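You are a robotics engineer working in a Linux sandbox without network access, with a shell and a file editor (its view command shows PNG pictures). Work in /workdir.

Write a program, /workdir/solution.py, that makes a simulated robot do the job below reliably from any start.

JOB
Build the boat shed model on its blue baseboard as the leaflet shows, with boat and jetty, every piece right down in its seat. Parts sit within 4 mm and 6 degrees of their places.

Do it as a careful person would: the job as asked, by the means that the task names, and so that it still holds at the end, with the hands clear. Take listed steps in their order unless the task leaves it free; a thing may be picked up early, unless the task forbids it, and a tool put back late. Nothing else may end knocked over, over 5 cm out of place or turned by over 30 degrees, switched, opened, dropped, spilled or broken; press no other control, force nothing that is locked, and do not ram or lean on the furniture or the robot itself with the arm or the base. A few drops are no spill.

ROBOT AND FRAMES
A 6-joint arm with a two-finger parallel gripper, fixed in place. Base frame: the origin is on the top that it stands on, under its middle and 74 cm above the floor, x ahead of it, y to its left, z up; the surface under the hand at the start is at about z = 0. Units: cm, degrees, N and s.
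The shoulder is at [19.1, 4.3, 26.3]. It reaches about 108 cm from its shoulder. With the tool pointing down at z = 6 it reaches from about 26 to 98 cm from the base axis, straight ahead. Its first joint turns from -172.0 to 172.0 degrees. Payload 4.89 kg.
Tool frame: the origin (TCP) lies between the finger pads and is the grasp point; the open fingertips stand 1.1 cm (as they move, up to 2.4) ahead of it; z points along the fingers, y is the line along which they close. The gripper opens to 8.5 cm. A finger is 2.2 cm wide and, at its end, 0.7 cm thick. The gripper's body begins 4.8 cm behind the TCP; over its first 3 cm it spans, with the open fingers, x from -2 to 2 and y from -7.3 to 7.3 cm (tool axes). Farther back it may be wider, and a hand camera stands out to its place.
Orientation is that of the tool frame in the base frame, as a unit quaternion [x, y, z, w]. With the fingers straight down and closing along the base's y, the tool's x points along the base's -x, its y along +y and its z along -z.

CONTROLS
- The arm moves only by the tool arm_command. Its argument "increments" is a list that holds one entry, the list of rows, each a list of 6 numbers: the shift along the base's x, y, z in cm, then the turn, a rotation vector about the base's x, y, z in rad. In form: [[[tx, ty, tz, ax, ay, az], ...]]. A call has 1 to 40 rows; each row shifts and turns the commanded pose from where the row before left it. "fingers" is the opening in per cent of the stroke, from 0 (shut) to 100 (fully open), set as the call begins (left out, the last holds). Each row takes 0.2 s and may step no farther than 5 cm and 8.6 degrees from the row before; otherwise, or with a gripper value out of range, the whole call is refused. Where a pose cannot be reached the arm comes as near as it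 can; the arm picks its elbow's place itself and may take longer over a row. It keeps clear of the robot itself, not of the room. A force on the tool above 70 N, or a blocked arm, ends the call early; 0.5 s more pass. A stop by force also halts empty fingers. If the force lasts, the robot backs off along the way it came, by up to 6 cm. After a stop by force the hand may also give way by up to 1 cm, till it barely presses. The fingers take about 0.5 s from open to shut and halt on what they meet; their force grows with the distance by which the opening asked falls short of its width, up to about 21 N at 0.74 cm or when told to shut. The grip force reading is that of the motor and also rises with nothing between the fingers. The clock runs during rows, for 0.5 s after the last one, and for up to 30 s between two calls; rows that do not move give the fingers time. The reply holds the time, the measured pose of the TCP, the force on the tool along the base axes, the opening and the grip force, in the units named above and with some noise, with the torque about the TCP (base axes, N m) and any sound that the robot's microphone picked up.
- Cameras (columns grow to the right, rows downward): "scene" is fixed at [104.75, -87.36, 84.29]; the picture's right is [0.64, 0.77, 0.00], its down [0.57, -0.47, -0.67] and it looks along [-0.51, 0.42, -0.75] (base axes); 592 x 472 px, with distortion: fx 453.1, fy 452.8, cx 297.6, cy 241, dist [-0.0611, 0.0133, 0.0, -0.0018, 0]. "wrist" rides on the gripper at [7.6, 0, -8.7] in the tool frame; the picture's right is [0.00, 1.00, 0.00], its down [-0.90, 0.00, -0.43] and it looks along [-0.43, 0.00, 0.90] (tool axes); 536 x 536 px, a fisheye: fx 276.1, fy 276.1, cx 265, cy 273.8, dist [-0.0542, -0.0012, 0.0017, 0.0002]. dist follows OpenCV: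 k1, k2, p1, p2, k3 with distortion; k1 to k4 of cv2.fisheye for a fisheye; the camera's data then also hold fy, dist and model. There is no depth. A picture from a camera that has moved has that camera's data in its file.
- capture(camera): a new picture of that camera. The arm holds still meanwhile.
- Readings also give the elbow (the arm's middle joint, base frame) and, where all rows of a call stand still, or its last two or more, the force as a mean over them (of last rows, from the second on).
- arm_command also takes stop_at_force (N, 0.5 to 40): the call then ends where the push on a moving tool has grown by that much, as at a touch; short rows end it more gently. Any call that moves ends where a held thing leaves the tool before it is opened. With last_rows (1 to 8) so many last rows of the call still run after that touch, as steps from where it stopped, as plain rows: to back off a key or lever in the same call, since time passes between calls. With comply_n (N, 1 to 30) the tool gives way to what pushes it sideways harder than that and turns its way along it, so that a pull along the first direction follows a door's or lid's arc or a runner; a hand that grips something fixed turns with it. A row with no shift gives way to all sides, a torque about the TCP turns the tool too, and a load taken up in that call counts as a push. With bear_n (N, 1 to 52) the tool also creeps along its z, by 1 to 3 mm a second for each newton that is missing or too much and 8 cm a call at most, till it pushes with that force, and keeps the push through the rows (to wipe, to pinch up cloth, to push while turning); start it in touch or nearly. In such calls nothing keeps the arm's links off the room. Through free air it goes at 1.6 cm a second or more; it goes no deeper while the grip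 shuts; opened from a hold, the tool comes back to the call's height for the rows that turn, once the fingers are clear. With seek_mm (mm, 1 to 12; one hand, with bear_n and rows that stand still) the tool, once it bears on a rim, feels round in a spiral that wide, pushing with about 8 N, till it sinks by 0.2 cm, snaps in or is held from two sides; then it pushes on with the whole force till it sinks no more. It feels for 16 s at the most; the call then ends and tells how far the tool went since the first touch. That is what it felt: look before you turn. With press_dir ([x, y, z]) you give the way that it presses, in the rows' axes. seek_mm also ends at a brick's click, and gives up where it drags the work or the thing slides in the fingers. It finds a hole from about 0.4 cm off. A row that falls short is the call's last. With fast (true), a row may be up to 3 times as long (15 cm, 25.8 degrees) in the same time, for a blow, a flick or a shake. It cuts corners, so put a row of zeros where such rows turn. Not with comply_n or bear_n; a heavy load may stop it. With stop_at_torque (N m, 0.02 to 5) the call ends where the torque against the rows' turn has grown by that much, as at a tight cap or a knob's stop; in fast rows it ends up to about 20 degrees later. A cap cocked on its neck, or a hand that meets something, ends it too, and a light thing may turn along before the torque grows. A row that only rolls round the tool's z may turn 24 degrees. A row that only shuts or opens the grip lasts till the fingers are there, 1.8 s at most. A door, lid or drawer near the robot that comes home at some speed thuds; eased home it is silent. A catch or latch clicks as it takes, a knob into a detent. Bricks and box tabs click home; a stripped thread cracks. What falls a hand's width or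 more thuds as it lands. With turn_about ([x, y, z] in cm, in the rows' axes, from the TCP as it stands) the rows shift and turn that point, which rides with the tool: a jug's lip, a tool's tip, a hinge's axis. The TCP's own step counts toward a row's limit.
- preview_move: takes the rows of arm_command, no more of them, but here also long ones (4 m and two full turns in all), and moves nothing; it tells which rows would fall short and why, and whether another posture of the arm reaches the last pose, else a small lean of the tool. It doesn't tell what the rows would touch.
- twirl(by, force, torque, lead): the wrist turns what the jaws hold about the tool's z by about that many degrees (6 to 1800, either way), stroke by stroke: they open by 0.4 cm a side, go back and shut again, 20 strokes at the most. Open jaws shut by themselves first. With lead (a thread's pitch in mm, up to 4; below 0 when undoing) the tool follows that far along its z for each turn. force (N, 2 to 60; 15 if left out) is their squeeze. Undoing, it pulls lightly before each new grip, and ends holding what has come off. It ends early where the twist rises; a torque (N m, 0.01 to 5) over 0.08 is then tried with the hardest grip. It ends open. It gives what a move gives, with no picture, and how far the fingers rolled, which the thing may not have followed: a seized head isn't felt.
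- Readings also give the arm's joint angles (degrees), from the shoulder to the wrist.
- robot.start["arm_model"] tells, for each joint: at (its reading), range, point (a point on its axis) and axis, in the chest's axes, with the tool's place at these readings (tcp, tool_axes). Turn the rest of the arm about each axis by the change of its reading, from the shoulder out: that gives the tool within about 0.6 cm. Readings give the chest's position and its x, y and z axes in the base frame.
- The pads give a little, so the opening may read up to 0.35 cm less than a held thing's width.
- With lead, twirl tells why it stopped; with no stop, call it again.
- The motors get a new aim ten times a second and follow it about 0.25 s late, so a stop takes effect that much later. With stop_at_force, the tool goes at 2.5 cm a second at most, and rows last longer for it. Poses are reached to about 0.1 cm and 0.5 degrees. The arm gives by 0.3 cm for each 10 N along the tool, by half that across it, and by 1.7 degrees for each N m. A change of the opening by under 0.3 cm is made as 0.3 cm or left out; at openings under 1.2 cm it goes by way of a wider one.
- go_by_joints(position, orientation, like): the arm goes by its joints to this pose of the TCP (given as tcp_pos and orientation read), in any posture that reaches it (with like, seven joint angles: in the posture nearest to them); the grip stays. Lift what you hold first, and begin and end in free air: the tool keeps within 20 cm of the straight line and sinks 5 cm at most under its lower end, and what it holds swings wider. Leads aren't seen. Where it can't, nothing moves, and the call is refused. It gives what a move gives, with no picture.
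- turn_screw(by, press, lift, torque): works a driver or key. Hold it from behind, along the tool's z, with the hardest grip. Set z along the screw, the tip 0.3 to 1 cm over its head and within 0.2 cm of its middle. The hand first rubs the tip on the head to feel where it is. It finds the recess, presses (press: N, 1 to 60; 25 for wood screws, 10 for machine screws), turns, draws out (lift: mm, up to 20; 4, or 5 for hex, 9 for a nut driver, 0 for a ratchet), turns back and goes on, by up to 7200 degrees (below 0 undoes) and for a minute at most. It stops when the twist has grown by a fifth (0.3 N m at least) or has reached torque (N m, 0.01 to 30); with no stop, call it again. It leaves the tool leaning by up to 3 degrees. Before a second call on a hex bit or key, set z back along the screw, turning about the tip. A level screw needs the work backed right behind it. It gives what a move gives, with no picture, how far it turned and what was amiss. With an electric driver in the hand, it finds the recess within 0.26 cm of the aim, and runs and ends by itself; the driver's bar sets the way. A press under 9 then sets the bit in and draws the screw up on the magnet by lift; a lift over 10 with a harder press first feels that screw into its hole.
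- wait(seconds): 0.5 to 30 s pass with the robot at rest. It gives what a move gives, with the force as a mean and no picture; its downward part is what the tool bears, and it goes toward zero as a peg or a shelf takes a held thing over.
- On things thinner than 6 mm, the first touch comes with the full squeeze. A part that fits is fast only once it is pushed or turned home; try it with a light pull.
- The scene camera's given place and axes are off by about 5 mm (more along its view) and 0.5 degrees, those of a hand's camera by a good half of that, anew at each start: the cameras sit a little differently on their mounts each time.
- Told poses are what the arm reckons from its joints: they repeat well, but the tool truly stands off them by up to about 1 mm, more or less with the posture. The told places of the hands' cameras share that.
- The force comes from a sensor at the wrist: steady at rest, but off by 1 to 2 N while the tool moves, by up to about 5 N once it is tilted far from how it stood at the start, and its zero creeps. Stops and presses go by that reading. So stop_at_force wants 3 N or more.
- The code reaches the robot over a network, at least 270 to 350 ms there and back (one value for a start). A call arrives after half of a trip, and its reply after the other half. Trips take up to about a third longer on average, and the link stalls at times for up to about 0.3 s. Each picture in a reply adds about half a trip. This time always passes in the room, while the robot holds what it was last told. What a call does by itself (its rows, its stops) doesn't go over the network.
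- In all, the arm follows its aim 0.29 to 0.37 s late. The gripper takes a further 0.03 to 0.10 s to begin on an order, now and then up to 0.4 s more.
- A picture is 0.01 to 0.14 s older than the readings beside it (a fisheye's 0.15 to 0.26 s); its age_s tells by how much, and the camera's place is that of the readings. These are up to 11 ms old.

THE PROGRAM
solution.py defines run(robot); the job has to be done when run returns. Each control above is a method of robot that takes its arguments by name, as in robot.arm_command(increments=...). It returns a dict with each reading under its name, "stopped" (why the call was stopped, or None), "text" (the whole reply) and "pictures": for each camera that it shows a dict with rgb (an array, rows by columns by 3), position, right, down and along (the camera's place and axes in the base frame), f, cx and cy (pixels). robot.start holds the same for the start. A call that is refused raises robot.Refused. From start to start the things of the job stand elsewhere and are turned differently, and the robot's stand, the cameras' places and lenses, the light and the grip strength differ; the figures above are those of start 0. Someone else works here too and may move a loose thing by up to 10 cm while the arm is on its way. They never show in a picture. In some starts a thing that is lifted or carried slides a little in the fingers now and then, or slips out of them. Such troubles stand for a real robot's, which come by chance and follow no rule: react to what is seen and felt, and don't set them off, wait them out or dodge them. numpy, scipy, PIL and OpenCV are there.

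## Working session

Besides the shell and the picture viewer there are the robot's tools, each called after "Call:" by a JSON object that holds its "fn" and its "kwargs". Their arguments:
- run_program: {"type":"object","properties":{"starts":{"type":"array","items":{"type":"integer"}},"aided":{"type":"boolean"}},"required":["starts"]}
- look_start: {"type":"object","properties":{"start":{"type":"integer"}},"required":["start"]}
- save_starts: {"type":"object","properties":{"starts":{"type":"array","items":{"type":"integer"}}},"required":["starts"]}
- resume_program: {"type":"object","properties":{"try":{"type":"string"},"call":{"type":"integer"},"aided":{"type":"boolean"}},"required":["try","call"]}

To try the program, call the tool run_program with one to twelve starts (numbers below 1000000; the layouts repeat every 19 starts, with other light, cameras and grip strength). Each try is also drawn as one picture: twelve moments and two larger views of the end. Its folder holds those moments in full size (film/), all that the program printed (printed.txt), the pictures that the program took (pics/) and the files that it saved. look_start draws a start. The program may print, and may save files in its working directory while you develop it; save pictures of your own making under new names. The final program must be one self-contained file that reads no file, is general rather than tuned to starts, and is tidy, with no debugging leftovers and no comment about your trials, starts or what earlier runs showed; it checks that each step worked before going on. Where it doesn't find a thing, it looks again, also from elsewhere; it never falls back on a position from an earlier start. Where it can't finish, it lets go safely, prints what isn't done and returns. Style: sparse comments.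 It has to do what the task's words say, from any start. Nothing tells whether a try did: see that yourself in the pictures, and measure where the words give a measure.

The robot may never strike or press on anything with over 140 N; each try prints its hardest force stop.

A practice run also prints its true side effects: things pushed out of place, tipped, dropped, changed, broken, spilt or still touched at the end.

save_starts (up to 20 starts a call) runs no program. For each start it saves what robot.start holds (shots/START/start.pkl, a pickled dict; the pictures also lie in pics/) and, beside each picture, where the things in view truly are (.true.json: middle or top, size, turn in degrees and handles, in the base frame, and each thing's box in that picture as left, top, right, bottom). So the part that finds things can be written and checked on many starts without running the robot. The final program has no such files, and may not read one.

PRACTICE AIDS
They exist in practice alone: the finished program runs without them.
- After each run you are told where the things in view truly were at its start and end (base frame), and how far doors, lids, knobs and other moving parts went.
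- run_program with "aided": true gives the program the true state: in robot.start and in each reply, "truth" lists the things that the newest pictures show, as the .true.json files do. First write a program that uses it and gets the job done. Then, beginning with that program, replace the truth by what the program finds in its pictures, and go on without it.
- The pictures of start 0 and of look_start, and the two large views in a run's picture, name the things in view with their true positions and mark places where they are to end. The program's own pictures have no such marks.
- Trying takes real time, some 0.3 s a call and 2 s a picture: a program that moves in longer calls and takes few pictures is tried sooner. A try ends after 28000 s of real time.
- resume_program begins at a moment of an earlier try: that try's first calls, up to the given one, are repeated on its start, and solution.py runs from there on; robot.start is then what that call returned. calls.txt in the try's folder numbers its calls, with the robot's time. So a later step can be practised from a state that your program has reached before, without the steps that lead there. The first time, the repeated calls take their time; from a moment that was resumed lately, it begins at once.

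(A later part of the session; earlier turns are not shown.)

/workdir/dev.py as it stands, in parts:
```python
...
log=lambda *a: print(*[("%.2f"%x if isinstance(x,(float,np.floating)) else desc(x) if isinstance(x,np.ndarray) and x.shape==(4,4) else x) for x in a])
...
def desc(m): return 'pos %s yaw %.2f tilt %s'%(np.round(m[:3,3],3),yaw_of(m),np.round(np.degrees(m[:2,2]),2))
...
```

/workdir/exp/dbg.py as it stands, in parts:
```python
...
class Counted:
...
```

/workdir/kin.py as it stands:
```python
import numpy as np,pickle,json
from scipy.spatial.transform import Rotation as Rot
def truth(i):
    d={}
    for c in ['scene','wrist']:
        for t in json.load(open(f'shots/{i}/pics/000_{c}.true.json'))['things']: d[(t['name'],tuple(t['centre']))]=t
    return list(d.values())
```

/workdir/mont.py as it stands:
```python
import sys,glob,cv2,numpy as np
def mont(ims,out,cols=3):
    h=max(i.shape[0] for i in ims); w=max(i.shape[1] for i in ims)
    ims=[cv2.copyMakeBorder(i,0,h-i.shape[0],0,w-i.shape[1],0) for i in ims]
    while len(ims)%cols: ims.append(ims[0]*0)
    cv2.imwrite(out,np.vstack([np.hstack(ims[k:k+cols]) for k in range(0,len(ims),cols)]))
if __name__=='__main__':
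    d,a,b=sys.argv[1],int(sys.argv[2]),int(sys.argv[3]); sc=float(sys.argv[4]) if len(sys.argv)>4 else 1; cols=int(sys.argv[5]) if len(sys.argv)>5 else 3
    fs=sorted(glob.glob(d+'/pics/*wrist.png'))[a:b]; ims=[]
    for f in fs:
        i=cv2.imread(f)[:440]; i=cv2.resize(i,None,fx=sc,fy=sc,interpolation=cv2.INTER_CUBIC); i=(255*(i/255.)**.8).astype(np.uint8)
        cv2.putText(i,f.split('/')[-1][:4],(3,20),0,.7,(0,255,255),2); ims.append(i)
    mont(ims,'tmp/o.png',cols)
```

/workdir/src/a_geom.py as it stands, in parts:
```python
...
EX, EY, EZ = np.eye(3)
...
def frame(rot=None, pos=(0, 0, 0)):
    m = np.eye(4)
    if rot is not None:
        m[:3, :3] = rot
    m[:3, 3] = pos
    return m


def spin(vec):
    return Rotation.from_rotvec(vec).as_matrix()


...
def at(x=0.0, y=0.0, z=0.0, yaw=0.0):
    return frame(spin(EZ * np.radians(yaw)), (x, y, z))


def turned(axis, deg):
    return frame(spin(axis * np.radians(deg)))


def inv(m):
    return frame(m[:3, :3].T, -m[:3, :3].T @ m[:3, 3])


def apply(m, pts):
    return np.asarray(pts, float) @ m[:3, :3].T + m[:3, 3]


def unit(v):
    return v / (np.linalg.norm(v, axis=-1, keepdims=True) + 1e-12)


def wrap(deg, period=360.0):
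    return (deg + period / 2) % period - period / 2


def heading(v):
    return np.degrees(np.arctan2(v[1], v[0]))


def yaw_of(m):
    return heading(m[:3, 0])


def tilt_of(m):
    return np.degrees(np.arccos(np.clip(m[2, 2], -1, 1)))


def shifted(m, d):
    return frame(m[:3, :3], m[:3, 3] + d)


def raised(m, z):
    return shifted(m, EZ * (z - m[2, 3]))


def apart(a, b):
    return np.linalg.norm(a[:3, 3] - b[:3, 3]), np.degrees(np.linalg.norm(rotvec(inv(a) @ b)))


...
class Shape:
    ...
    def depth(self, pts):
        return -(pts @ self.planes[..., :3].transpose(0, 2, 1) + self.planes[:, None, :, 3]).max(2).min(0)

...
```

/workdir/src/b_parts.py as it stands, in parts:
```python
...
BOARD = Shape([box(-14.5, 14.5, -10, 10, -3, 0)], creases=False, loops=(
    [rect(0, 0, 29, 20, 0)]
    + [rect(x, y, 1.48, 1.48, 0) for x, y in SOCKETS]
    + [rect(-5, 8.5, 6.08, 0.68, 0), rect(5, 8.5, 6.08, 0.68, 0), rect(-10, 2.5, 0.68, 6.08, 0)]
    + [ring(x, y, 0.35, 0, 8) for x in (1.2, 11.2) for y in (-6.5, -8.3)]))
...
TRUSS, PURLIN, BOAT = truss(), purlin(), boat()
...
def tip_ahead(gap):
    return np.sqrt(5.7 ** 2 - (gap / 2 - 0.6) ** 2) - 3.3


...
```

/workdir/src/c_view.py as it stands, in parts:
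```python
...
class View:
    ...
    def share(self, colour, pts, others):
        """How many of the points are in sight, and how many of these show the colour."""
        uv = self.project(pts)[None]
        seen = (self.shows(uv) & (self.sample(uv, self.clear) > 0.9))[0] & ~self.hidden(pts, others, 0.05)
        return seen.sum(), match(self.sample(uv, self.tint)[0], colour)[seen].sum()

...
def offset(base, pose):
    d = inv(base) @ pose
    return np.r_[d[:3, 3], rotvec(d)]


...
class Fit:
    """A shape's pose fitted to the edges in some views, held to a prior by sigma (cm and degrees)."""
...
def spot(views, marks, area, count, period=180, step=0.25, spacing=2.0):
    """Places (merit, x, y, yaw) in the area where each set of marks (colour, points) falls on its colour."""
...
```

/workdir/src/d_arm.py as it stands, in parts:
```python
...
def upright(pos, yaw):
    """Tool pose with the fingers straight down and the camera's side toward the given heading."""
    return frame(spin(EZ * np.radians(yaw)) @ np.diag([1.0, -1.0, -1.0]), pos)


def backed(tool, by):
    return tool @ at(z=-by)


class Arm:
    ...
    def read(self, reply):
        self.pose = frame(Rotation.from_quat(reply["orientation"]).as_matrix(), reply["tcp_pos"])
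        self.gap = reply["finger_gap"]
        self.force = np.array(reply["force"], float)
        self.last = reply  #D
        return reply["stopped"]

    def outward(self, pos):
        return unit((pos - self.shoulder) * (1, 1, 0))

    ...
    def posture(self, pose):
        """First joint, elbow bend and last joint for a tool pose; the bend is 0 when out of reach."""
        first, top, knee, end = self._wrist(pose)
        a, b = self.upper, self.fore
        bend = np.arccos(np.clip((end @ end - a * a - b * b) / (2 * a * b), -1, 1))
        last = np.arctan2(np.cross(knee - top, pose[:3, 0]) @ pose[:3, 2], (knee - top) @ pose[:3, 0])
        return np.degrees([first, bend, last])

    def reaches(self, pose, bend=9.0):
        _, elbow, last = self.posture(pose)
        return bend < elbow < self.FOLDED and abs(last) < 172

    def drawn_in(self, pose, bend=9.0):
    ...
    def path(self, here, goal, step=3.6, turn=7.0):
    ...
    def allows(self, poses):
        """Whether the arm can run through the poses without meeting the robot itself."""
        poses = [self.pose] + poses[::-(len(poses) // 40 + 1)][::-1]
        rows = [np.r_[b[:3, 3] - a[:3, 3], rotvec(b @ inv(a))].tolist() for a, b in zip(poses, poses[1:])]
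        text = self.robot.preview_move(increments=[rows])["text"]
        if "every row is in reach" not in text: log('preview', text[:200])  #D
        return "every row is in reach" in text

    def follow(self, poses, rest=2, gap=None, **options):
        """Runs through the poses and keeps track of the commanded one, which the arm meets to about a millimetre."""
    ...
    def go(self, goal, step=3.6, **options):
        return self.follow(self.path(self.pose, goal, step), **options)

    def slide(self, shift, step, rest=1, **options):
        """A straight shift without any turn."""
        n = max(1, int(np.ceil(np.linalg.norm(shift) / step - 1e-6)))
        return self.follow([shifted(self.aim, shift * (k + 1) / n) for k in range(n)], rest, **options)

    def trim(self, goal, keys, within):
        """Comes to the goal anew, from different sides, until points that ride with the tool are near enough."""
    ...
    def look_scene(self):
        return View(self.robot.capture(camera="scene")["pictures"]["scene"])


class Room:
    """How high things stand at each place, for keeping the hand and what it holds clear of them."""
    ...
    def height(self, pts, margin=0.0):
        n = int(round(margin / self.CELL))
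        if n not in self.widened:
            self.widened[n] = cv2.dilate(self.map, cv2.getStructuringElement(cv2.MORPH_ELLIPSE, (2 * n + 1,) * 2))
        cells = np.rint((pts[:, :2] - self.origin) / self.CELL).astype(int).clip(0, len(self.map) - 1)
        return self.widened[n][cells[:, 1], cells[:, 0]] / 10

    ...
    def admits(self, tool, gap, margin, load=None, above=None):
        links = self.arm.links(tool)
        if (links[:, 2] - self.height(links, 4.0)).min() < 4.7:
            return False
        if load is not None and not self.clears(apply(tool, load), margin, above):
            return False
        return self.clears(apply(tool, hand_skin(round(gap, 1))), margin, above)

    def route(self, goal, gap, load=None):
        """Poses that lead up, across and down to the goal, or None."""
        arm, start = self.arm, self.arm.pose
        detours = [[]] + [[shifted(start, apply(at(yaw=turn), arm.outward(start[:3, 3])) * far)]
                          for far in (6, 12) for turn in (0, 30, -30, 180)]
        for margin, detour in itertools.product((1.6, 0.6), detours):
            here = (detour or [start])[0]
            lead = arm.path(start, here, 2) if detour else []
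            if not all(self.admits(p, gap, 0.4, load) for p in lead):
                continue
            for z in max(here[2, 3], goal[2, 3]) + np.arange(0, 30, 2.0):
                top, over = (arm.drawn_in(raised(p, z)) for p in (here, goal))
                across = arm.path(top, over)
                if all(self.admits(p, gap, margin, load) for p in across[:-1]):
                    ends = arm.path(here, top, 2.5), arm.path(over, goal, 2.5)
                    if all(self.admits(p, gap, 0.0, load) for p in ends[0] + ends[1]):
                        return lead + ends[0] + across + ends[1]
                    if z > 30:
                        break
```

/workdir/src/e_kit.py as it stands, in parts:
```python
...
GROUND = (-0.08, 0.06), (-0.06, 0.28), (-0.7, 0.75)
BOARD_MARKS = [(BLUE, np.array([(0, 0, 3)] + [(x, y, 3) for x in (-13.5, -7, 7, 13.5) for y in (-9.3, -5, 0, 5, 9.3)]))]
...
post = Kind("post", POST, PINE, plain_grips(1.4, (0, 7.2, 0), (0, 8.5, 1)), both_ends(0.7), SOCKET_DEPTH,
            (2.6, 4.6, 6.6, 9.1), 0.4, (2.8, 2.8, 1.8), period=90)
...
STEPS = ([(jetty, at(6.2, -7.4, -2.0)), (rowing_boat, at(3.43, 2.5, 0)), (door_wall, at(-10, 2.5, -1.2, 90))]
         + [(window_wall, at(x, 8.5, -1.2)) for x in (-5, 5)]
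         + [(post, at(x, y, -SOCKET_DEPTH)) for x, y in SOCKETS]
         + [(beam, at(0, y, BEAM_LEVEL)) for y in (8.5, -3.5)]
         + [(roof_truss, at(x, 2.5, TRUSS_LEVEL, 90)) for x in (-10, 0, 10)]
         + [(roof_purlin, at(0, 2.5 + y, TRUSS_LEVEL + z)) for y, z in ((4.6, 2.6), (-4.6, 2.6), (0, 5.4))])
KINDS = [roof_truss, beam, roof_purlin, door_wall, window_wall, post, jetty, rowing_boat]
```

```bash
cd /workdir; python3 - <<'E'
s=open('src/d_arm.py').read()
i=s.index('    def route(self')
s=s[:i]+'''    def routes(self, goal, gap, load=None):
        """Lists of poses that lead up, across and down to the goal, the roomiest and most direct first."""
        arm, start = self.arm, self.arm.pose
        out = arm.outward(start[:3, 3]), arm.outward(goal[:3, 3])
        sidesteps = [((0, 0, 0), (0, 0, 0))] + [
            (apply(at(yaw=turn), out[0]) * far * first, apply(at(yaw=turn), out[1]) * far * (1 - first))
            for far in (6, 12) for turn in (0, 30, -30, 180) for first in (1, 0)]
        for margin, (leave, enter) in itertools.product((1.6, 0.6), sidesteps):
            here, there = shifted(start, leave), shifted(goal, enter)
            lead, tail = arm.path(start, here, 2), arm.path(there, goal, 2)
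            if not all(self.admits(p, gap, 0.4, load) for p in lead[1:] + tail[:-1]):
                continue
            for z in max(start[2, 3], goal[2, 3]) + np.arange(0, 30, 2.0):
                top, over = (arm.drawn_in(raised(p, z)) for p in (here, there))
                across = arm.path(top, over)
                if all(self.admits(p, gap, margin, load) for p in across[:-1]):
                    up, down = arm.path(here, top, 2.5), arm.path(over, there, 2.5)
                    if all(self.admits(p, gap, 0.0, load) for p in up + down):
                        yield lead + up + across + down + tail
                        break
                    if z > 30:
                        break
'''
s=s.replace('''def backed(tool, by):''','''def leaning(pos, toward, lean, yaw):
    """The same, with the fingertips swung toward a level direction."""
    return frame(spin(np.cross(toward, EZ) * np.radians(lean)) @ upright(pos, yaw)[:3, :3], pos)


def backed(tool, by):''')
open('src/d_arm.py','w').write(s)
E
cat > src/f_job.py <<'E'


# ---------------------------------------------------------------- the job

class Failed(Exception):
    pass


class Part:
    def __init__(self, kind, pose):
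        self.kind, self.pose, self.seat = kind, pose, None

    @property
    def middle(self):
        return apply(self.pose, self.kind.shape.middle)

    @property
    def top(self):
        return apply(self.pose, self.kind.shape.corners)[:, 2].max()


def around(pos, radius):
    return pos[:2] - radius, pos[:2] + radius


def level(pose, z):
    return at(*pose[:2, 3], z, yaw_of(pose))


class Builder:
    def __init__(self, robot):
        self.arm = Arm(robot)
        self.board, self.board_in_doubt = None, False
        self.parts, self.racks, self.missing = [], [], []
        self.held, self.hold, self.width = None, None, 0.0

    # -------- what is where

    def bodies(self, without=None):
        for part in self.parts:
            if part.seat is not None:
                part.pose = self.board @ part.seat
        if self.held:
            self.held.pose = self.arm.pose @ self.hold
        return [(p.kind.shape, p.pose) for p in self.parts if p is not without]

    def fixtures(self):
        return self.racks + ([] if self.board is None else [(BOARD, self.board)])

    def room(self, without=None):
        return Room(self.arm, self.bodies(without or self.held) + self.fixtures())

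    def loose(self, kind):
        return [p for p in self.parts if p.kind is kind and p.seat is None]

    def wanted(self, kind):
        return sum(k is kind for k, _ in STEPS) - sum(p.kind is kind for p in self.parts)

    def built_height(self):
        return 3 + max([0.7] + [p.seat[2, 3] + p.kind.shape.hi[2] for p in self.parts if p.seat is not None])

    def lose(self, part, why):
        self.bodies()
        self.parts.remove(part)
        self.missing.append(part)
        self.held = None
        raise Failed(f"the {part.kind.name} {why}")

    # -------- getting about

    def check_grip(self):
        if self.held and self.arm.gap < self.width / 2:
            self.lose(self.held, "slipped out of the fingers")

    def checked(self, stopped):
        self.check_grip()
        if stopped:
            raise Failed("the hand was held up on its way")

    def travel(self, *goals, gap=None):
        """Goes to the first of the goals to which there is a clear way."""
        arm, room = self.arm, self.room()
        load = apply(self.hold, self.held.kind.shape.skin) if self.held else None
        for goal in goals:
            for poses in itertools.islice(room.routes(goal, max(arm.gap, gap or 0), load), 5):
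                if arm.allows(poses):
                    return self.checked(arm.follow(poses, gap=gap))
        raise Failed("there is no clear way for the hand")

    def vantage(self, pos, height, turn):
        """A pose over a place with the camera's side turned away from the robot's by turn; it leans to reach far."""
        out = self.arm.outward(pos)
        for lean in range(0, 31, 5):
            pose = leaning((pos[0], pos[1], height), out, lean, heading(out) + 180 + turn)
            if self.arm.posture(pose)[1] > 20:
                break
        return self.arm.drawn_in(pose, 20)

    def look_from(self, pos, height, turn):
        out = self.arm.outward(pos)
        self.travel(*[self.vantage(pos + out * far, height + far / 2, turn) for far in (0, 6, 12)],
                    gap=None if self.held else 8.5)
        return self.arm.look()

    def rise(self):
        """Straight up, till the hand and what it holds are above the model."""
        arm = self.arm
        lowest = arm.pose[2, 3] - 2.5
        if self.held:
            lowest = apply(arm.pose @ self.hold, self.held.kind.shape.corners)[:, 2].min()
        if lowest < self.built_height() + 1.5:
            arm.go(shifted(arm.pose, EZ * (self.built_height() + 2 - lowest)), 1.0)
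            self.check_grip()

    # -------- finding the baseboard

    def board_in(self, view, area):
        """The baseboard's pose, with whatever is built on it, as one view shows it."""
        fits = []
        for _, x, y, yaw in spot([view], BOARD_MARKS, area, 1, step=0.5):
            for turn, dx, dy in itertools.product((0, 180), (0, -2, 2), (0, -2, 2)):
                guess = at(x, y, 3, yaw + turn) @ at(dx, dy)
                others = [(p.kind.shape, p.pose if p.seat is None else guess @ p.seat) for p in self.parts]
                if self.board is None or abs(wrap(yaw_of(guess) - yaw_of(self.board))) < 90:
                    fits.append(Fit([view], BOARD, guess, (2, 2, 0.5, 0.6, 0.6, 4), others, (1.6, 1.6, 0.3, 0, 0, 5)))
        best = max(fits, key=lambda f: f.score, default=None)
        if best: log('  board_in', best.pose, best.score, best.count)  #D
        if best and best.score > 0.7 and best.count > 200:
            return level(best.pose, 3)

    def find_board(self):
        arm = self.arm
        first = heading(arm.outward(arm.pose[:3, 3]))
        for turn in (0, 35, 70, -35):
            seen = spot([arm.look_scene()], BOARD_MARKS, around(arm.shoulder, 105), 1, step=0.5)
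            places = [np.array([x, y, 0]) for merit, x, y, _ in seen if merit > 0.45]
            for place in places + [arm.shoulder + apply(at(yaw=first + turn), (55, 0, 0))]:
                board = self.board_in(self.look_from(place, 36, 0), around(arm.pose[:3, 3], 40))
                if board is not None:
                    return board
        raise Failed("the baseboard was not found")

    def regain_board(self):
        for turn in (0, 90, -90, 150):
            view = self.look_from(self.board[:3, 3], 34, turn)
            board = self.board if self.check_board(view) else self.board_in(view, around(self.board[:3, 3], 16))
            if board is not None:
                self.board, self.board_in_doubt = board, False
                return
        raise Failed("the baseboard was not found again")

    def check_board(self, view):
        fit = Fit([view], BOARD, level(self.board, 3), (1, 1, 0.1, 0.15, 0.15, 2), self.bodies(), (0.8, 0.8, 0, 0, 0, 2))
        log('  board', inv(self.board) @ fit.pose, fit.score, fit.count, fit.support[[0, 1, 5]])  #D
        if fit.score > 0.6 and fit.support[:2].min() > 0.5:
            self.board = fit.pose
            return True

    def calibrate(self):
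        arm = self.arm
        for _ in range(4):
            self.board, views = self.find_board(), []
            for turn, pitch in ((-125, 0), (-45, 22), (40, -12), (125, 10)):
                self.travel(self.vantage(self.board[:3, 3], 18, turn) @ turned(EY, pitch))
                views.append(arm.look())
            fits = [Fit([v], BOARD, self.board, (1, 1, 0.5, 0.6, 0.6, 2), span=(0.8, 0.8, 0.5, 0, 0, 1.5)) for v in views]
            log('calib fits', np.array([f.score for f in fits]))  #D
            if min(f.score for f in fits) > 0.7:
                self.board, rms = calibrate(views, BOARD, self.board, arm.mount)
                log('calib', self.board, rms, offset(np.eye(4), arm.mount))  #D
                if rms < 0.45:
                    return
                arm.mount[:] = np.eye(4)
        raise Failed("the hand's camera could not be aligned on the baseboard")

    # -------- finding parts

    def tinted(self, views, kind, pose, others):
        seen, right = np.sum([v.share(kind.colour, apply(pose, kind.inside), others) for v in views], 0)
        return right / max(seen, 3)

    def detect(self, views, kind, area):
        """Adds the parts of a kind that the views show and that are not known yet."""
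        marks = [(kind.colour, kind.inside + EZ * kind.foot)]
        if kind is rowing_boat:
            marks.append((GROUND, np.array([(x, y, kind.foot) for x in (-5, 0, 5) for y in (-4.5, 4.5)])))
        slim = kind is post
        turns = (0, 30, 60) if slim else range(0, kind.period, 180)
        guesses = [[at(x, y, kind.foot, yaw + turn) for turn in turns]
                   for _, x, y, yaw in spot(views, marks, area, len(self.loose(kind)) + self.wanted(kind) + 4)]
        while self.wanted(kind):
            others, fits = self.bodies() + self.fixtures(), []
            for poses in guesses:
                free = [p for p in poses if not self.taken(kind, p)]
                tries = [Fit(views, kind.shape, p, (1, 1, 0.05, 0.2, 0.2, 10), others,
                             (0.8, 0.8, 0, 0, 0, 15 if slim else 5)) for p in free]
                fits += sorted(tries, key=lambda f: -f.score)[:1]
            known = len(self.parts)
            for fit in sorted(fits, key=lambda f: -f.score):
                tint = self.tinted(views, kind, fit.pose, others)
                if fit.score > 0.45: log('  cand', kind.name, fit.pose, fit.score, fit.count, fit.support[:2], tint)  #D
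                if (fit.score > 0.58 and fit.count > 150 and fit.support[:2].min() > 0.45 and tint > 0.5
                        and self.wanted(kind) and not self.taken(kind, fit.pose)):
                    self.parts.append(Part(kind, level(fit.pose, kind.foot)))
                    if kind.rack:
                        self.racks.append((kind.rack, self.parts[-1].pose))
                    log('found', kind.name, fit.pose, fit.score)  #D
            if len(self.parts) == known:
                break

    def taken(self, kind, pose):
        pts = apply(pose, kind.inside)
        return any((shape.depth(apply(inv(where), pts)) > -0.6).mean() > 0.3
                   for shape, where in self.bodies() + [(BOARD, self.board)])

    def survey(self):
        arm = self.arm
        bearing = heading(arm.outward(self.board[:3, 3]))
        rounds = (((34, 22, 90), (36, -6, -50), (58, 18, 80), (78, 14, 60), (96, 14, 140), (96, -4, -140), (78, -6, -70)),
                  ((88, 4, -110), (70, 4, 0), (46, 6, 130), (40, 28, 20), (58, 24, -60), (96, -12, 140), (96, 20, -140)),
                  ((50, -25, -90), (75, -22, -120), (100, -18, 150), (100, 25, -150), (70, 30, 120)))
        for stations in rounds:
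            views = [self.look_from(arm.shoulder + apply(at(yaw=bearing + aside), (radius, 0, 0)), 28, turn)
                     for radius, aside, turn in stations]
            for kind in KINDS:
                if self.wanted(kind):
                    self.detect(views, kind, around(self.board[:3, 3], 62))
            if not any(map(self.wanted, KINDS)):
                return

    def regain(self, part):
        """Looks for a part round the place where it was last, then everywhere."""
        views = []
        for turn in (60, -60, 150):
            views.append(self.look_from(part.middle, 24, turn))
            if len(views) > 1:
                self.detect(views, part.kind, around(part.middle, 20))
                if not self.wanted(part.kind):
                    return
        self.survey()

    # -------- picking

    def opening(self, room, tool, width):
        """The widest opening with which the hand can come down to this grip, or None."""
        if not all(self.arm.reaches(p) for p in (tool, shifted(tool, EZ * 5))):
            return None
        if room.admits(tool, width, 0.2):
            return next((width + extra for extra in (2.2, 1.3, 0.7) if room.admits(tool, width + extra, 0.2)), None)

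    def targets(self, room, kind, hold, width, seat):
        """The seat's equivalent turns that the hand can serve, each with how far above the seat it has to let go."""
        for turn in kind.turns:
            tool = self.board @ seat @ turn @ inv(hold)
            if self.arm.reaches(tool, 20):
                for short in np.arange(0, 1.05 if kind is post else 0.05, 0.1):
                    if room.admits(shifted(tool, EZ * short), width + 0.6, 0.2, above=0.1):
                        yield seat @ turn, short
                        break

    def plans(self, part, seat):
        """Ways to take the part, best first: its turn, the grip, the opening, and whether it can be seated so."""
        kind, room, found = part.kind, self.room(part), []
        for grip in kind.grips + [None]:
            found.sort(key=lambda plan: plan[0])
            while found and (grip is None or found[0][0] < grip.cost):
                yield found.pop(0)[1:]
            for turn in kind.turns[:max(1, len(kind.turns) // 2)] if grip else ():
                tool = part.pose @ turn @ grip.tool
                gap = self.opening(room, tool, grip.width)
                if gap:
                    direct = grip.firm and any(self.targets(room, kind, inv(grip.tool), grip.width, seat))
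                    awkward = abs(self.arm.posture(tool)[2]) / 900 + (0.3 if gap < grip.width + 1 else 0)
                    found.append((grip.cost + awkward + (0 if direct else 3), turn, grip, gap, direct))

    def plan(self, part, seat):
        arm = self.arm
        for turn, grip, gap, direct in itertools.islice(self.plans(part, seat), 24):
            tool = part.pose @ turn @ grip.tool
            above = arm.drawn_in(shifted(tool, EZ * 12 + arm.outward(tool[:3, 3]) * 8))
            if arm.allows(arm.path(arm.pose, above, 20, 45) + [shifted(tool, EZ * 5), shifted(tool, -EZ * 0.2)]):
                return turn, grip, gap, direct

    def hovers(self, part, tool, lowest):
        """Poses over a grip from which the camera sees the part."""
        room, out = self.room(), self.arm.outward(tool[:3, 3])
        for rise in np.arange(max(0.0, max(part.top + 4.0, lowest) - tool[2, 3]), 30):
            pose = self.arm.drawn_in(shifted(tool, EZ * rise))
            if room.admits(pose, 6.0, 0.8):
                break
        return [pose] + [self.arm.drawn_in(shifted(pose, out * far)) for far in (3, 6)]

    def refit(self, part, view):
        kind, others = part.kind, self.bodies(part) + self.fixtures()
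        fit = Fit([view], kind.shape, part.pose, (1, 1, 0.04, 0.15, 0.15, 6), others, (1.0, 1.0, 0, 0, 0, 5))
        tint = self.tinted([view], kind, fit.pose, others)
        log('refit', kind.name, inv(part.pose) @ fit.pose, fit.score, fit.count, fit.support, tint)  #D
        if not (fit.score > 0.55 and fit.count > 40 and fit.support[:2].min() > 0.35 and tint > 0.4):
            self.lose(part, "is not where it was")
        part.pose = fit.pose

    def rakes(self, part):
        """Strokes (first pose, last pose) that draw a part inward by its far side, with the fingers apart."""
        arm, shape, gap = self.arm, part.kind.shape, 2.5
        full, rest = self.room(), self.room(part)
        side = part.pose[:3, 1] * np.sign(part.pose[:3, 1] @ arm.outward(part.middle))
        outline = apply(part.pose, shape.skin)
        for pull, lean, turn in itertools.product((9, 7.5, 6, 4.5, 3), range(10, 50, 3), (0, 180)):
            tip = (part.middle + side * (shape.hi[1] + 1.9)) * (1, 1, 0) + EZ * (0.6 + 1.1 * np.sin(np.radians(lean)))
            first = backed(leaning(tip, side, lean, heading(side) + turn), tip_ahead(gap))
            if not (arm.reaches(first) and arm.reaches(shifted(first, EZ * 3)) and full.admits(first, gap, 0.2)):
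                continue
            shifts = [-side * s for s in np.linspace(0, pull + 1, 7)]
            if all(rest.admits(shifted(first, s), gap, 0.4) and arm.reaches(shifted(first, s))
                   and not rest.height(outline + s, 1.5).any() for s in shifts):
                yield first, shifted(first, shifts[-1]), gap

    def rake(self, part):
        arm = self.arm
        first, last, gap = next(self.rakes(part), (None, None, None))
        if first is None:
            raise Failed(f"the {part.kind.name} lies where the hand cannot take it")
        log('rake', first, last)  #D
        self.travel(*self.hovers(part, first, 0), gap=6.0)
        before = part.pose
        self.refit(part, arm.look())
        if apart(before, part.pose)[0] > 0.4:
            return
        arm.go(arm.drawn_in(shifted(first, EZ * 3)), 1.0, gap=gap)
        if not arm.go(first, 0.5, stop_at_force=6):
            arm.go(last, 0.4, stop_at_force=8)
            arm.slide(unit(first - last)[:3, 3] * 0 + unit(first[:3, 3] - last[:3, 3]) * 0.8, 0.4)
        part.pose = shifted(part.pose, (arm.pose[:3, 3] - first[:3, 3]) * (1, 1, 0))
        self.lose(part, "was drawn nearer")

    def pick(self, part, seat):
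        """Takes a part and tells whether the grip will do for seating it."""
        arm = self.arm
        plan = self.plan(part, seat)
        if plan is None:
            return self.rake(part)
        turn, grip, gap, direct = plan
        log('plan', part.kind.name, grip.desc, gap, direct)  #D
        for lowest in (self.built_height() + 4, 0):
            goals = self.hovers(part, part.pose @ turn @ grip.tool, lowest)
            if lowest or apart(goals[0], arm.pose)[0] > 3:
                self.travel(*goals, gap=6.0)
                self.refit(part, arm.look())
        tool = part.pose @ turn @ grip.tool
        self.checked(arm.go(arm.drawn_in(raised(tool, arm.pose[2, 3])), gap=gap, rest=3))
        self.checked(arm.go(tool, step=0.5, stop_at_force=6))
        hold = inv(arm.pose) @ part.pose @ turn
        arm.grip(0)
        log('gripped', arm.gap, arm.force, inv(grip.tool) @ inv(hold))  #D
        if abs(arm.gap - grip.width) > 0.4:
            arm.grip(gap)
            raise Failed(f"the fingers missed the {part.kind.name}")
        pads = at(z=tip_ahead(grip.width) - 1)
        hold = pads @ frame(spin(np.cross(hold[:3, 1], EY * np.sign(hold[1, 1])))) @ inv(pads) @ hold
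        self.held, self.hold, self.width = part, shifted(hold, -EY * hold[1, 3]), arm.gap
        self.checked(arm.go(arm.drawn_in(shifted(arm.aim, EZ * 3.0)), 0.5))
        return direct

    # -------- seating

    def check_hold(self, view):
        part = self.held
        pivot = self.arm.pose @ at(z=tip_ahead(self.width) - 1)
        others = self.bodies(part) + [(BOARD, self.board)]
        fit = Fit([view], part.kind.shape, part.pose, (0.05, 0.04, 0.05, 0.25, 0.4, 0.3), others, None, pivot)
        wide = Fit([view], part.kind.shape, part.pose, (0.6, 0.04, 0.6, 0.25, 6, 0.3), others, (1.0, 0.05, 1.0, 0, 10, 0), pivot)
        for f in fit, wide: log('  hold', offset(pivot, f.pose @ inv(part.pose) @ pivot) * (1, 1, 1, 57, 57, 57), f.score, f.count, f.support[[0, 2, 4]])  #D
        if wide.score > fit.score + 0.12:
            fit = wide
        if fit.score > 0.5:
            self.hold = inv(self.arm.pose) @ fit.pose

    def over(self, seat, height):
        return self.board @ at(z=height) @ seat @ inv(self.hold)

    def left(self, seat):
        """The held part's key points relative to their places in the seat, in the baseboard's axes."""
        keys = self.held.kind.keys
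        return apply(inv(self.board) @ self.arm.pose @ self.hold, keys) - apply(seat, keys)

    def observe(self):
        self.check_grip()
        view = self.arm.look()
        self.check_hold(view)
        if not self.check_board(view):
            self.board_in_doubt = True
            raise Failed("the baseboard is not where it was")

    def insert(self, seat):
        arm, part = self.arm, self.held
        kind = part.kind
        targets = list(self.targets(self.room(), kind, self.hold, self.width, seat))
        if not targets:
            return self.stage()
        seat, short = min(targets, key=lambda t: t[1] + abs(arm.posture(self.over(t[0], 0))[2]) / 2000)
        self.travel(self.over(seat, max(self.built_height() - 3 - seat[2, 3], kind.entry) + 1.8))
        self.observe()
        self.checked(arm.go(raised(self.over(seat, 0), arm.pose[2, 3])))
        self.checked(arm.go(self.over(seat, kind.entry + 0.5), 0.4, stop_at_force=5))
        for dx, dy in ((0, 0), (0, 0), (0.14, 0), (-0.14, 0), (0, 0.14), (0, -0.14)):
            self.observe()
            arm.trim(self.over(seat @ at(dx, dy), kind.entry + 0.25), apply(self.hold, kind.keys), 0.05)
            log('  aimed', self.left(seat).ravel())  #D
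            arm.slide(-EZ * (self.left(seat)[:, 2].mean() - short + (0 if short else 0.8)), 0.06, stop_at_force=6)
            log('  down', short, self.left(seat).ravel(), arm.force)  #D
            if short + 0.15 < self.left(seat)[:, 2].mean() < kind.entry - 0.3:
                arm.slide(-EZ * (self.left(seat)[:, 2].mean() + 0.8), 0.06, stop_at_force=9)
                log('  push', self.left(seat).ravel(), arm.force)  #D
            self.observe()
            log('  seated', self.left(seat).ravel(), arm.force)  #D
            if self.left(seat)[:, 2].max() < short + 0.25:
                break
            self.checked(arm.slide(EZ * (kind.entry + 0.5 - self.left(seat)[:, 2].min()), 0.3))
        else:
            raise Failed(f"the {kind.name} would not go into its seat")
        self.release()
        part.seat = seat
        view = arm.look()
        self.check_board(view)
        fit = Fit([view], kind.shape, self.board @ seat, (0.03, 0.03, 0.5, 0.2, 1, 0.3), self.bodies(part) + [(BOARD, self.board)], (0, 0, 1.0, 0, 0, 0))
        log('  after', inv(self.board @ seat) @ fit.pose, fit.score, fit.support[2])  #D

    def release(self):
        arm, part = self.arm, self.held
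        self.bodies()
        arm.grip(self.width + 0.9)
        self.held = None
        arm.slide(EZ * (part.top + 4.0 - arm.pose[2, 3]), 1.0, rest=2)

    def stage(self):
        """Sets the held part down on a free stretch of the baseboard, to take it anew."""
        arm, part = self.arm, self.held
        room = self.room()
        places = [at(x, y, 0, yaw) for x, y in ((-7, -7), (-3, 5.8)) for yaw in (0, 180)]
        places = [p for p in places if arm.reaches(self.over(p, 0), 20) and room.admits(self.over(p, 0), self.width + 1, 0.2)]
        if not places:
            raise Failed(f"there is no place to set the {part.kind.name} down")
        self.travel(self.over(places[0], self.built_height()))
        self.observe()
        self.checked(arm.go(self.over(places[0], 0.8), 1.0))
        arm.slide(-EZ * 2, 0.08, stop_at_force=4)
        log('staged', inv(self.board) @ arm.pose @ self.hold)  #D
        self.release()
        part.pose = level(part.pose, 3)

    def advance(self, kind, seat):
        """Does the next thing that is needed to get a part of this kind into the seat."""
        if self.board_in_doubt:
            self.regain_board()
        while self.missing:
            self.regain(self.missing.pop())
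        if self.held:
            return self.insert(seat)
        if not self.loose(kind):
            self.survey()
        if not self.loose(kind):
            raise Failed(f"no {kind.name} was found")
        part = min(self.loose(kind), key=lambda p: np.linalg.norm(p.middle - self.board[:3, 3]))
        if not self.pick(part, seat) and self.held:
            self.stage()

    def fit_part(self, kind, seat):
        count, trouble = sum(p.seat is not None for p in self.parts), None
        for _ in range(10):
            try:
                self.advance(kind, seat)
            except Failed as failure:
                trouble = failure
                log('TROUBLE', failure)  #D
                if 'slipped' in str(failure): self.debug_drop()  #D
                self.rise()
            if sum(p.seat is not None for p in self.parts) > count:
                return
        raise trouble or Failed(f"the {kind.name} could not be gripped for its seat")

    def build(self):
        self.calibrate()
        self.survey()
        for kind, seat in STEPS:
            self.fit_part(kind, seat)
        self.look_from(self.board[:3, 3], 34, 90)
E
sed -i 's/unit(first - last)\[:3, 3\] \* 0 + //' src/f_job.py
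cat > exp/e8.py <<'E'


import pickle,traceback
def debug_drop(b):
    a=b.arm; a.look(); a.look_scene(); p=b.missing[-1]
    log('DROP at',p.pose, [t for t in a.robot.truth or [] if p.kind.name in t['name']])
    b.rise()
    for turn in (60,-60,150):
        b.look_from(p.middle,26,turn); log('DROPVIEW',[(t['centre'],t['yaw'],t['tilt'],t['foot_top_z']) for t in a.robot.truth or [] if p.kind.name in t['name']])
    raise SystemError('drop')
Builder.debug_drop=debug_drop
def run(robot):
    robot=Counted(robot); b=Builder(robot); a=b.arm; L=[]
    look=a.look
    def look2():
        v=look(); L.append((a.pose,a.gap,b.hold if b.held else None,b.board))
        if b.held and robot.truth:
            b.bodies(); m=b.held.middle
            ts=[t for t in robot.truth if b.held.kind.name in t['name'] and np.linalg.norm(t['centre']-m)<4]
            for t in ts[:1]: log('  truth-est',(t['centre']-m)@a.pose[:3,:3],'tilt',t['tilt'],tilt_of(b.held.pose))
        return v
    a.look=look2
    try:
        b.build(); print('ALL DONE')
    except Exception: traceback.print_exc()
    pickle.dump((L,a.mount,b.board),open('log.pkl','wb'))
E
cat > t11.py <<'E'
from dev import *
from kin import truth
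import time
class R: pass
def builder(i):
    r=R(); r.start=pickle.load(open('shots/%d/start.pkl'%i,'rb')); b=Builder(r); b.arm.allows=lambda p:True
    T=at(yaw=135)
    for t in truth(i):
        if 'baseboard' in t['name']: b.board=at(*t['centre'][:2],3,t['yaw'])
        for n,k in (('rowing',rowing_boat),('jetty',jetty)):
            if n in t['name'] and not b.loose(k): b.parts.append(Part(k,at(*t['centre'][:2],0,t['yaw'])))
    for u in (-90.2,-85.5,-80.8):
        for v in (11,15.85): b.parts.append(Part(post,T@at(u,v,.4))); b.racks.append((post.rack,b.parts[-1].pose))
    for v,k in ((2.45,door_wall),(-2.5,window_wall),(-7.57,window_wall)): b.parts.append(Part(k,T@at(-85.5,v,.5))); b.racks.append((k.rack,b.parts[-1].pose))
    return b
if __name__=='__main__':
  for i in range(19):
    b=builder(i)
    o='%d'%i
    for k,seat in STEPS[:2]:
        t0=time.time(); p=b.loose(k)[0]
        for _ in range(3):
            pl=b.plan(p,seat)
            if pl:
                turn,g,gap,direct=pl; o+=' | %s x %.1f flip %d pitch %d roll %d skew %d gap %.1f %s j6 %.0f'%(k.name,g.desc[0][0],*g.desc[2:],gap,direct,b.arm.posture(p.pose@turn@g.tool)[2]); break
            rk=next(b.rakes(p),None)
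            if not rk: o+=' | %s NONE'%k.name; break
            d=rk[1][:3,3]-rk[0][:3,3]; o+=' | RAKE %.1f lean %.0f j6 %.0f'%(np.linalg.norm(d),180-tilt_of(rk[0]),b.arm.posture(rk[0])[2]); p.pose=shifted(p.pose,d-unit(d)*1.0)
        if k is jetty: p.seat=seat
        o+=' %.1fs'%(time.time()-t0)
    print(o)
E
python3 t11.py
```

```text
0 | jetty x -1.8 flip 0 pitch -12 roll 0 skew 0 gap 5.4 True j6 127 0.1s | boat x -3.4 flip 0 pitch 0 roll -12 skew 0 gap 4.5 False j6 80 0.2s
1 | jetty x -5.2 flip 180 pitch -36 roll 0 skew 0 gap 5.4 False j6 42 0.1s | boat x -2.2 flip 180 pitch -15 roll 0 skew 0 gap 6.0 True j6 -18 0.1s
2 | jetty x 0.0 flip 180 pitch 0 roll 15 skew 0 gap 5.4 False j6 87 0.3s | boat x 0.3 flip 0 pitch -15 roll 0 skew -8 gap 6.0 False j6 -166 0.2s
3 | jetty x -1.8 flip 180 pitch -36 roll 0 skew 0 gap 5.4 False j6 -55 0.1s | boat x -0.9 flip 0 pitch 25 roll 6 skew 0 gap 6.0 False j6 -78 0.2s
4 | jetty x 0.0 flip 180 pitch -24 roll 0 skew 0 gap 5.4 False j6 -8 0.1s | boat x -0.9 flip 180 pitch -10 roll -12 skew 0 gap 6.0 False j6 -84 0.2s
5 | jetty x 0.0 flip 0 pitch 6 roll -10 skew 0 gap 5.4 False j6 72 0.2s | boat NONE 0.2s
6 | jetty x 0.0 flip 180 pitch 0 roll 10 skew 0 gap 5.4 False j6 74 0.2s | boat x -0.9 flip 180 pitch -10 roll 0 skew 0 gap 6.0 True j6 -43 0.0s
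7 | jetty x 1.8 flip 0 pitch 36 roll 0 skew 0 gap 5.4 False j6 16 0.1s | boat NONE 0.2s
8 | jetty x 0.0 flip 0 pitch 12 roll 0 skew 0 gap 5.4 True j6 -56 0.0s | boat x -0.9 flip 180 pitch 0 roll 0 skew 0 gap 6.0 True j6 34 0.0s
9 | jetty x 0.0 flip 180 pitch -12 roll -15 skew 0 gap 5.4 False j6 -89 0.3s | boat x -0.9 flip 180 pitch -35 roll 0 skew 0 gap 6.0 False j6 -16 0.1s
10 | jetty x 0.0 flip 0 pitch 12 roll 0 skew 0 gap 5.4 True j6 -11 0.0s | boat x -0.9 flip 0 pitch 35 roll 12 skew 0 gap 6.0 False j6 -81 0.1s
11 | jetty x 5.2 flip 0 pitch 30 roll -10 skew 0 gap 5.4 False j6 59 0.3s | boat x -0.9 flip 180 pitch -30 roll -6 skew 0 gap 6.0 False j6 -2 0.1s
12 | jetty x -5.2 flip 180 pitch -18 roll 25 skew 0 gap 5.4 False j6 58 0.4s | boat x -0.9 flip 180 pitch 0 roll 12 skew 0 gap 6.0 False j6 82 0.1s
13 | jetty x 0.0 flip 0 pitch 12 roll 0 skew 0 gap 5.4 True j6 3 0.0s | boat NONE 0.2s
14 | jetty x 0.0 flip 180 pitch -36 roll 0 skew 0 gap 5.4 False j6 -42 0.1s | boat x -0.9 flip 0 pitch 30 roll 0 skew 0 gap 6.0 False j6 10 0.1s
15 | jetty x 0.0 flip 180 pitch -30 roll 0 skew 0 gap 5.4 False j6 -42 0.1s | boat x -0.9 flip 0 pitch 25 roll 0 skew 0 gap 6.0 False j6 30 0.1s
16 | jetty x 0.0 flip 0 pitch 0 roll -10 skew 0 gap 5.4 False j6 79 0.3s | boat NONE 0.2s
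17 | jetty x 3.6 flip 0 pitch 36 roll 5 skew 0 gap 5.4 False j6 -80 0.3s | boat x -0.9 flip 180 pitch 30 roll -6 skew 0 gap 6.0 False j6 -159 0.1s
18 | jetty x 0.0 flip 180 pitch 18 roll 0 skew 0 gap 5.4 False j6 122 0.1s | boat x -0.9 flip 0 pitch 20 roll 6 skew 0 gap 6.0 False j6 -84 0.2s
```

```bash
cd /workdir; cat > t19.py <<'E'
from t11 import *
for i in (5,7,13,16):
    b=builder(i); part=b.loose(rowing_boat)[0]; arm=b.arm; shape=BOAT; gap=2.5
    full, rest = b.room(), b.room(part)
    side = part.pose[:3, 1] * np.sign(part.pose[:3, 1] @ arm.outward(part.middle))
    outline = apply(part.pose, shape.skin)
    print(i, part.middle, np.linalg.norm(part.middle[:2]), wrap(heading(side)-heading(arm.outward(part.middle))))
    for lean, turn in itertools.product(range(19, 56, 6), (0, 180)):
        tip = (part.middle + side * (shape.hi[1] + 1.9)) * (1, 1, 0) + EZ * (0.6 + 1.1 * np.sin(np.radians(lean)))
        first = backed(leaning(tip, side, lean, heading(side) + turn), tip_ahead(gap))
        shifts = [-side * s for s in np.linspace(0, 10, 11)]
        print('  ',lean,turn,arm.posture(first).round(0),arm.reaches(shifted(first, EZ * 3)),full.admits(first, gap, 0.2),''.join('01'[int(rest.admits(shifted(first, s), gap, 0.4))] for s in shifts),''.join('01'[int(not rest.height(outline + s, 1.5).any())] for s in shifts))
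E
python3 t19.py
```

```text
5 [ 60.6  -87.6    1.15] 106.51816746452222 0.06699631610132428
   19 0 [-66.   0. 173.] False True 11111110000 11111111100
   19 180 [-66.   0.  -7.] False True 11110000000 11111111100
   25 0 [-66.   0. 173.] False False 11111000000 11111111100
   25 180 [-66.   0.  -7.] False True 11100000000 11111111100
   31 0 [-66.   0. 173.] False False 11110000000 11111111100
   31 180 [-66.   0.  -7.] False False 11000000000 11111111100
   37 0 [-67.   0. 173.] False False 00000000000 11111111100
   37 180 [-67.   0.  -7.] False False 00000000000 11111111100
   43 0 [-67.   9. 174.] False False 00000000000 11111111100
   43 180 [-67.   9.  -6.] True False 00000000000 11111111100
   49 0 [-67.  18. 174.] False False 00000000000 11111111100
   49 180 [-67.  18.  -6.] True False 00000000000 11111111100
   55 0 [-67.  21. 175.] False False 00000000000 11111111100
   55 180 [-67.  21.  -5.] True False 00000000000 11111111100
7 [ 61.   -88.6    1.15] 107.56839684591381 28.172231508893276
   19 0 [-67.   0. 144.] False False 11111111111 11111111100
   19 180 [-67.   0. -36.] False False 11111111111 11111111100
   25 0 [-68.   0. 145.] False False 11111111111 11111111100
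   25 180 [-68.   0. -35.] False False 11111111111 11111111100
   31 0 [-69.   0. 145.] False False 11111111111 11111111100
   31 180 [-69.   0. -35.] False False 11111111111 11111111100
   37 0 [-70.   0. 146.] False False 01111111111 11111111100
   37 180 [-70.   0. -34.] False False 01111111111 11111111100
   43 0 [-71.   0. 148.] False False 00000011111 11111111100
   43 180 [-71.   0. -32.] False False 00000011111 11111111100
   49 0 [-72.   0. 150.] False False 00001111111 11111111100
   49 180 [-72.   0. -30.] False False 00001111111 11111111100
   55 0 [-72.   0. 152.] False False 00111111111 11111111100
   55 180 [-72.   0. -28.] False False 00000000000 11111111100
13 [ 67.4  -83.2    1.15] 107.07474025184466 18.5766776977961
   19 0 [-62.   0. 154.] False False 11111111100 11111111110
   19 180 [-62.   0. -26.] False False 11111100000 11111111110
   25 0 [-63.   0. 154.] False False 11111110000 11111111110
   25 180 [-63.   0. -26.] False False 11111000000 11111111110
   31 0 [-64.   0. 155.] False False 11111100000 11111111110
   31 180 [-64.   0. -25.] False False 11110000000 11111111110
   37 0 [-64.   0. 156.] False False 00000000000 11111111110
   37 180 [-64.   0. -24.] False False 00000000000 11111111110
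   43 0 [-65.   0. 157.] False False 00000000000 11111111110
   43 180 [-65.   0. -23.] False False 00000000000 11111111110
   49 0 [-66.  11. 159.] True False 00000000000 11111111110
   49 180 [-66.  11. -21.] True False 00000000000 11111111110
   55 0 [-66.  14. 161.] True False 00000000000 11111111110
   55 180 [-66.  14. -19.] True False 00000000000 11111111110
16 [ 67.7  -82.8    1.15] 106.95386856023488 -3.689024944965041
   19 0 [-61.   0. 176.] False False 11111111111 11110000000
   19 180 [-61.   0.  -4.] False True 11111111111 11110000000
   25 0 [-61.   0. 176.] False False 11111111110 11110000000
   25 180 [-61.   0.  -4.] False False 11111111110 11110000000
   31 0 [-61.   0. 176.] False False 11111111000 11110000000
   31 180 [-61.   0.  -4.] False False 11111111000 11110000000
   37 0 [-61.   0. 177.] False False 00000000000 11110000000
   37 180 [-61.   0.  -3.] False False 00000000000 11110000000
   43 0 [-61.   6. 177.] False False 00000000000 11110000000
   43 180 [-61.   6.  -3.] True False 00000000000 11110000000
   49 0 [-61.  17. 177.] False False 00000000000 11110000000
   49 180 [-61.  17.  -3.] True False 00000000000 11110000000
   55 0 [-62.  19. 177.] False False 00000000000 11110000000
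   55 180 [-62.  19.  -3.] True False 00000000000 11110000000
```

```bash
cd /workdir; cat > t20.py <<'E'
from t11 import *
for i in (0,5,7,13,16):
    b=builder(i); a=b.arm
    print(i,a.shoulder,a.upper,a.fore,a.sideways,a.wrist,a.length)
for lean in range(0,70,10):
    o=[]
    for bend in (2.5,5,9):
        r=80
        while a.posture(leaning(a.shoulder*(1,1,0)+(r,0,2.5),EX,lean,180))[1]>bend: r+=.1
        o.append(r)
    print(lean,np.round(o,1))
for i in range(19):
    b=builder(i); print(i,[ (round(np.linalg.norm(p.middle[:2]),1),round(wrap(yaw_of(p.pose)-heading(p.middle),180)), apply(inv(at(yaw=135)),p.middle)[:2].round(0)) for p in b.parts[:2]],[p.kind.name for p in b.parts[:2]])
E
python3 t20.py
```

```text
0 [ 5.99  0.   26.28] 42.50282067942389 39.19223129580446 13.405031999999999 9.996219999999994 24.202461999999997
5 [ 6.01 -0.01 26.29] 42.499441601170055 39.19202712878985 13.403252000000004 10.001163999999998 24.204107999999998
7 [ 6.    0.01 26.3 ] 42.50241659202443 39.19408366032229 13.400496999999998 10.000767000000003 24.206702
13 [ 6.    0.01 26.3 ] 42.50349893427425 39.194578706627276 13.402463 9.999083999999998 24.209021
16 [ 6.    0.01 26.28] 42.49948487425421 39.20062498226304 13.4043 10.000009000000002 24.200341999999996
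0 [92.7 92.6 92.5]
10 [96.7 96.7 96.5]
20 [100.3 100.2 100. ]
30 [103.1 103.1 102.9]
40 [105.2 105.1 104.9]
50 [106.2 106.2 106. ]
60 [106.2 106.2 106. ]
0 [(np.float64(99.2), 87, array([-98.,  17.])), (np.float64(100.7), 40, array([-101.,    3.]))] ['boat', 'jetty']
1 [(np.float64(102.9), 6, array([-100.,   22.])), (np.float64(107.5), -49, array([-107.,    9.]))] ['boat', 'jetty']
2 [(np.float64(101.4), -17, array([-100.,   16.])), (np.float64(102.0), 83, array([-102.,    1.]))] ['boat', 'jetty']
3 [(np.float64(101.7), 62, array([-101.,   15.])), (np.float64(106.6), 42, array([-106.,   -5.]))] ['boat', 'jetty']
4 [(np.float64(101.9), 71, array([-101.,   12.])), (np.float64(105.9), -2, array([-106.,   -8.]))] ['boat', 'jetty']
5 [(np.float64(106.5), 87, array([-105.,   19.])), (np.float64(101.1), -81, array([-101.,   -9.]))] ['boat', 'jetty']
6 [(np.float64(98.2), 30, array([-95.,  25.])), (np.float64(100.4), -86, array([-100.,    1.]))] ['boat', 'jetty']
7 [(np.float64(107.6), -65, array([-106.,   20.])), (np.float64(108.7), -26, array([-109.,   -3.]))] ['boat', 'jetty']
8 [(np.float64(90.7), -46, array([-84.,  34.])), (np.float64(99.3), 43, array([-99.,  -3.]))] ['boat', 'jetty']
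9 [(np.float64(108.9), 6, array([-109.,    8.])), (np.float64(103.5), 76, array([-103.,   -3.]))] ['boat', 'jetty']
10 [(np.float64(104.1), 64, array([-103.,   16.])), (np.float64(100.0), 0, array([-100.,   -1.]))] ['boat', 'jetty']
11 [(np.float64(106.8), -10, array([-106.,   13.])), (np.float64(106.4), -63, array([-106.,   -1.]))] ['boat', 'jetty']
12 [(np.float64(101.0), 87, array([-101.,    8.])), (np.float64(110.2), -61, array([-110.,   -4.]))] ['boat', 'jetty']
13 [(np.float64(107.1), -74, array([-106.,   11.])), (np.float64(101.5), -13, array([-101.,   -4.]))] ['boat', 'jetty']
14 [(np.float64(104.5), -21, array([-104.,   13.])), (np.float64(106.1), 32, array([-106.,    2.]))] ['boat', 'jetty']
15 [(np.float64(102.1), -40, array([-101.,   12.])), (np.float64(105.4), 31, array([-105.,   -6.]))] ['boat', 'jetty']
16 [(np.float64(107.0), 84, array([-106.,   11.])), (np.float64(99.2), 90, array([-99.,  -2.]))] ['boat', 'jetty']
17 [(np.float64(104.9), -30, array([-102.,   24.])), (np.float64(104.3), 61, array([-104.,    6.]))] ['boat', 'jetty']
18 [(np.float64(99.1), 69, array([-94.,  30.])), (np.float64(101.2), 44, array([-101.,    4.]))] ['boat', 'jetty']
```

```bash
cd /workdir; python3 - <<'E'
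s=open('src/f_job.py').read()
i=s.index('    def rakes(self'); j=s.index('    def pick(self')
s=s[:i]+'''    def hook(self, tip, toward, turn):
        """The least leaning pose that brings the shut fingertips to a place just over the table."""
        for lean in range(6, 46):
            pose = leaning((tip[0], tip[1], 0.8 + np.sin(np.radians(lean))), toward, lean, heading(toward) + turn)
            if self.arm.reaches(backed(pose, tip_ahead(0))):
                return backed(pose, tip_ahead(0))

    def strokes(self, part):
        """Hand poses for drawing a part inward by its far side, the best stroke first."""
        full, rest, out = self.room(), self.room(part), self.arm.outward(part.middle)
        outline, found = apply(part.pose, part.kind.shape.skin) * (1, 1, 0), []
        side = part.pose[:3, 1] * np.sign(part.pose[:3, 1] @ out)
        for x, swing, turn in itertools.product((0, -1.5, 1.5, -3, 3, -4.5, 4.5), (0, -20, 20), (90, -90, 0, 180)):
            toward, behind = apply(at(yaw=swing), out), apply(part.pose, (x, 0, 0))
            tips = [behind + side * far for far in np.arange(1.5, 5, 0.2)]
            tip = next((t for t in tips if (p := self.hook(t, toward, turn)) is not None and full.admits(p, 0, 0.3)), None)
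            if tip is None:
                continue
            way, poses = -unit(side * 8 + part.pose[:3, 0] * x), []
            for pull in np.arange(0, 8 - abs(x) / 2, 0.5):
                pose = self.hook(tip + way * pull, toward, turn)
                if pose is None or not rest.admits(pose, 0, 0.4) or rest.height(outline + way * pull, 2.0).any():
                    break
                poses.append(pose)
            if len(poses) > 6:
                found.append((abs(x) - len(poses) / 2 - tilt_of(poses[0]) / 5, poses))
        return [poses for _, poses in sorted(found, key=lambda f: f[0])]

    def rake(self, part):
        """Draws a part that lies too far out for a grip toward the robot."""
        arm, before = self.arm, part.pose
        self.refit(part, self.look_from(part.middle, 16, 150))
        strokes = self.strokes(part)
        if not strokes:
            raise Failed(f"the {part.kind.name} lies where the hand cannot take it")
        first, *rest = strokes[0]
        log('rake', first, rest[-1], len(rest))  #D
        self.travel(arm.drawn_in(shifted(first, EZ * 3)), gap=0)
        if not arm.go(first, 0.4, stop_at_force=6):
            arm.follow(rest, stop_at_force=8)
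            arm.slide(unit(first[:3, 3] - rest[-1][:3, 3]) * 0.6, 0.3)
        self.lose(part, "was drawn nearer")

'''+s[j:]
s=s.replace("arm, before = self.arm, part.pose\n","arm = self.arm\n")
open('src/f_job.py','w').write(s)
E
cat > t19.py <<'E'
from t11 import *
for i in (5,7,13,16,0,12):
    b=builder(i); part=b.loose(rowing_boat)[0]; b.loose(jetty)[0].seat=STEPS[0][1]
    t0=time.time(); ss=b.strokes(part); print(i,len(ss),time.time()-t0)
    for s in ss[:5]:
        tip=lambda p: apply(inv(part.pose),apply(p,(0,0,2.4)))
        print('   ',tip(s[0]),tip(s[-1]),'lean %.0f %.0f'%(180-tilt_of(s[0]),180-tilt_of(s[-1])),b.arm.posture(s[0]).round(0))
E
python3 t19.py
```

```text
5 0 6.022339820861816
7 0 6.175458908081055
13 5 6.173191547393799
    [ 4.5   -3.519  1.377] [1.804 1.281 1.178] lean 37 24 [-62.   9. 156.]
    [ 4.494 -3.718  1.377] [1.8   1.082 1.162] lean 37 23 [-59.  12.  86.]
    [ 4.494 -3.918  1.377] [1.799 0.881 1.178] lean 37 24 [-59.   9. -94.]
    [ 4.494 -3.718  1.377] [1.8   1.082 1.162] lean 37 23 [-59.  12.  -4.]
    [ 4.5   -3.519  1.377] [ 3.03  -0.901  1.257] lean 37 29 [-62.   9. -24.]
16 0 6.082000255584717
0 0 2.166421890258789
12 60 3.553762674331665
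    [0.    3.911 1.129] [0.    0.407 0.977] lean 21 12 [-61.  11.  -8.]
    [0.    4.512 1.162] [0.    1.008 1.011] lean 23 14 [-61.  12.  82.]
    [0.    4.512 1.162] [0.    1.008 1.011] lean 23 14 [-61.  12. -98.]
    [-0.004  4.112  1.162] [-0.002  0.607  0.994] lean 23 13 [-63.  11. 151.]
    [0.004 4.112 1.178] [0.003 0.607 1.011] lean 24 14 [ -58.   13. -167.]
```

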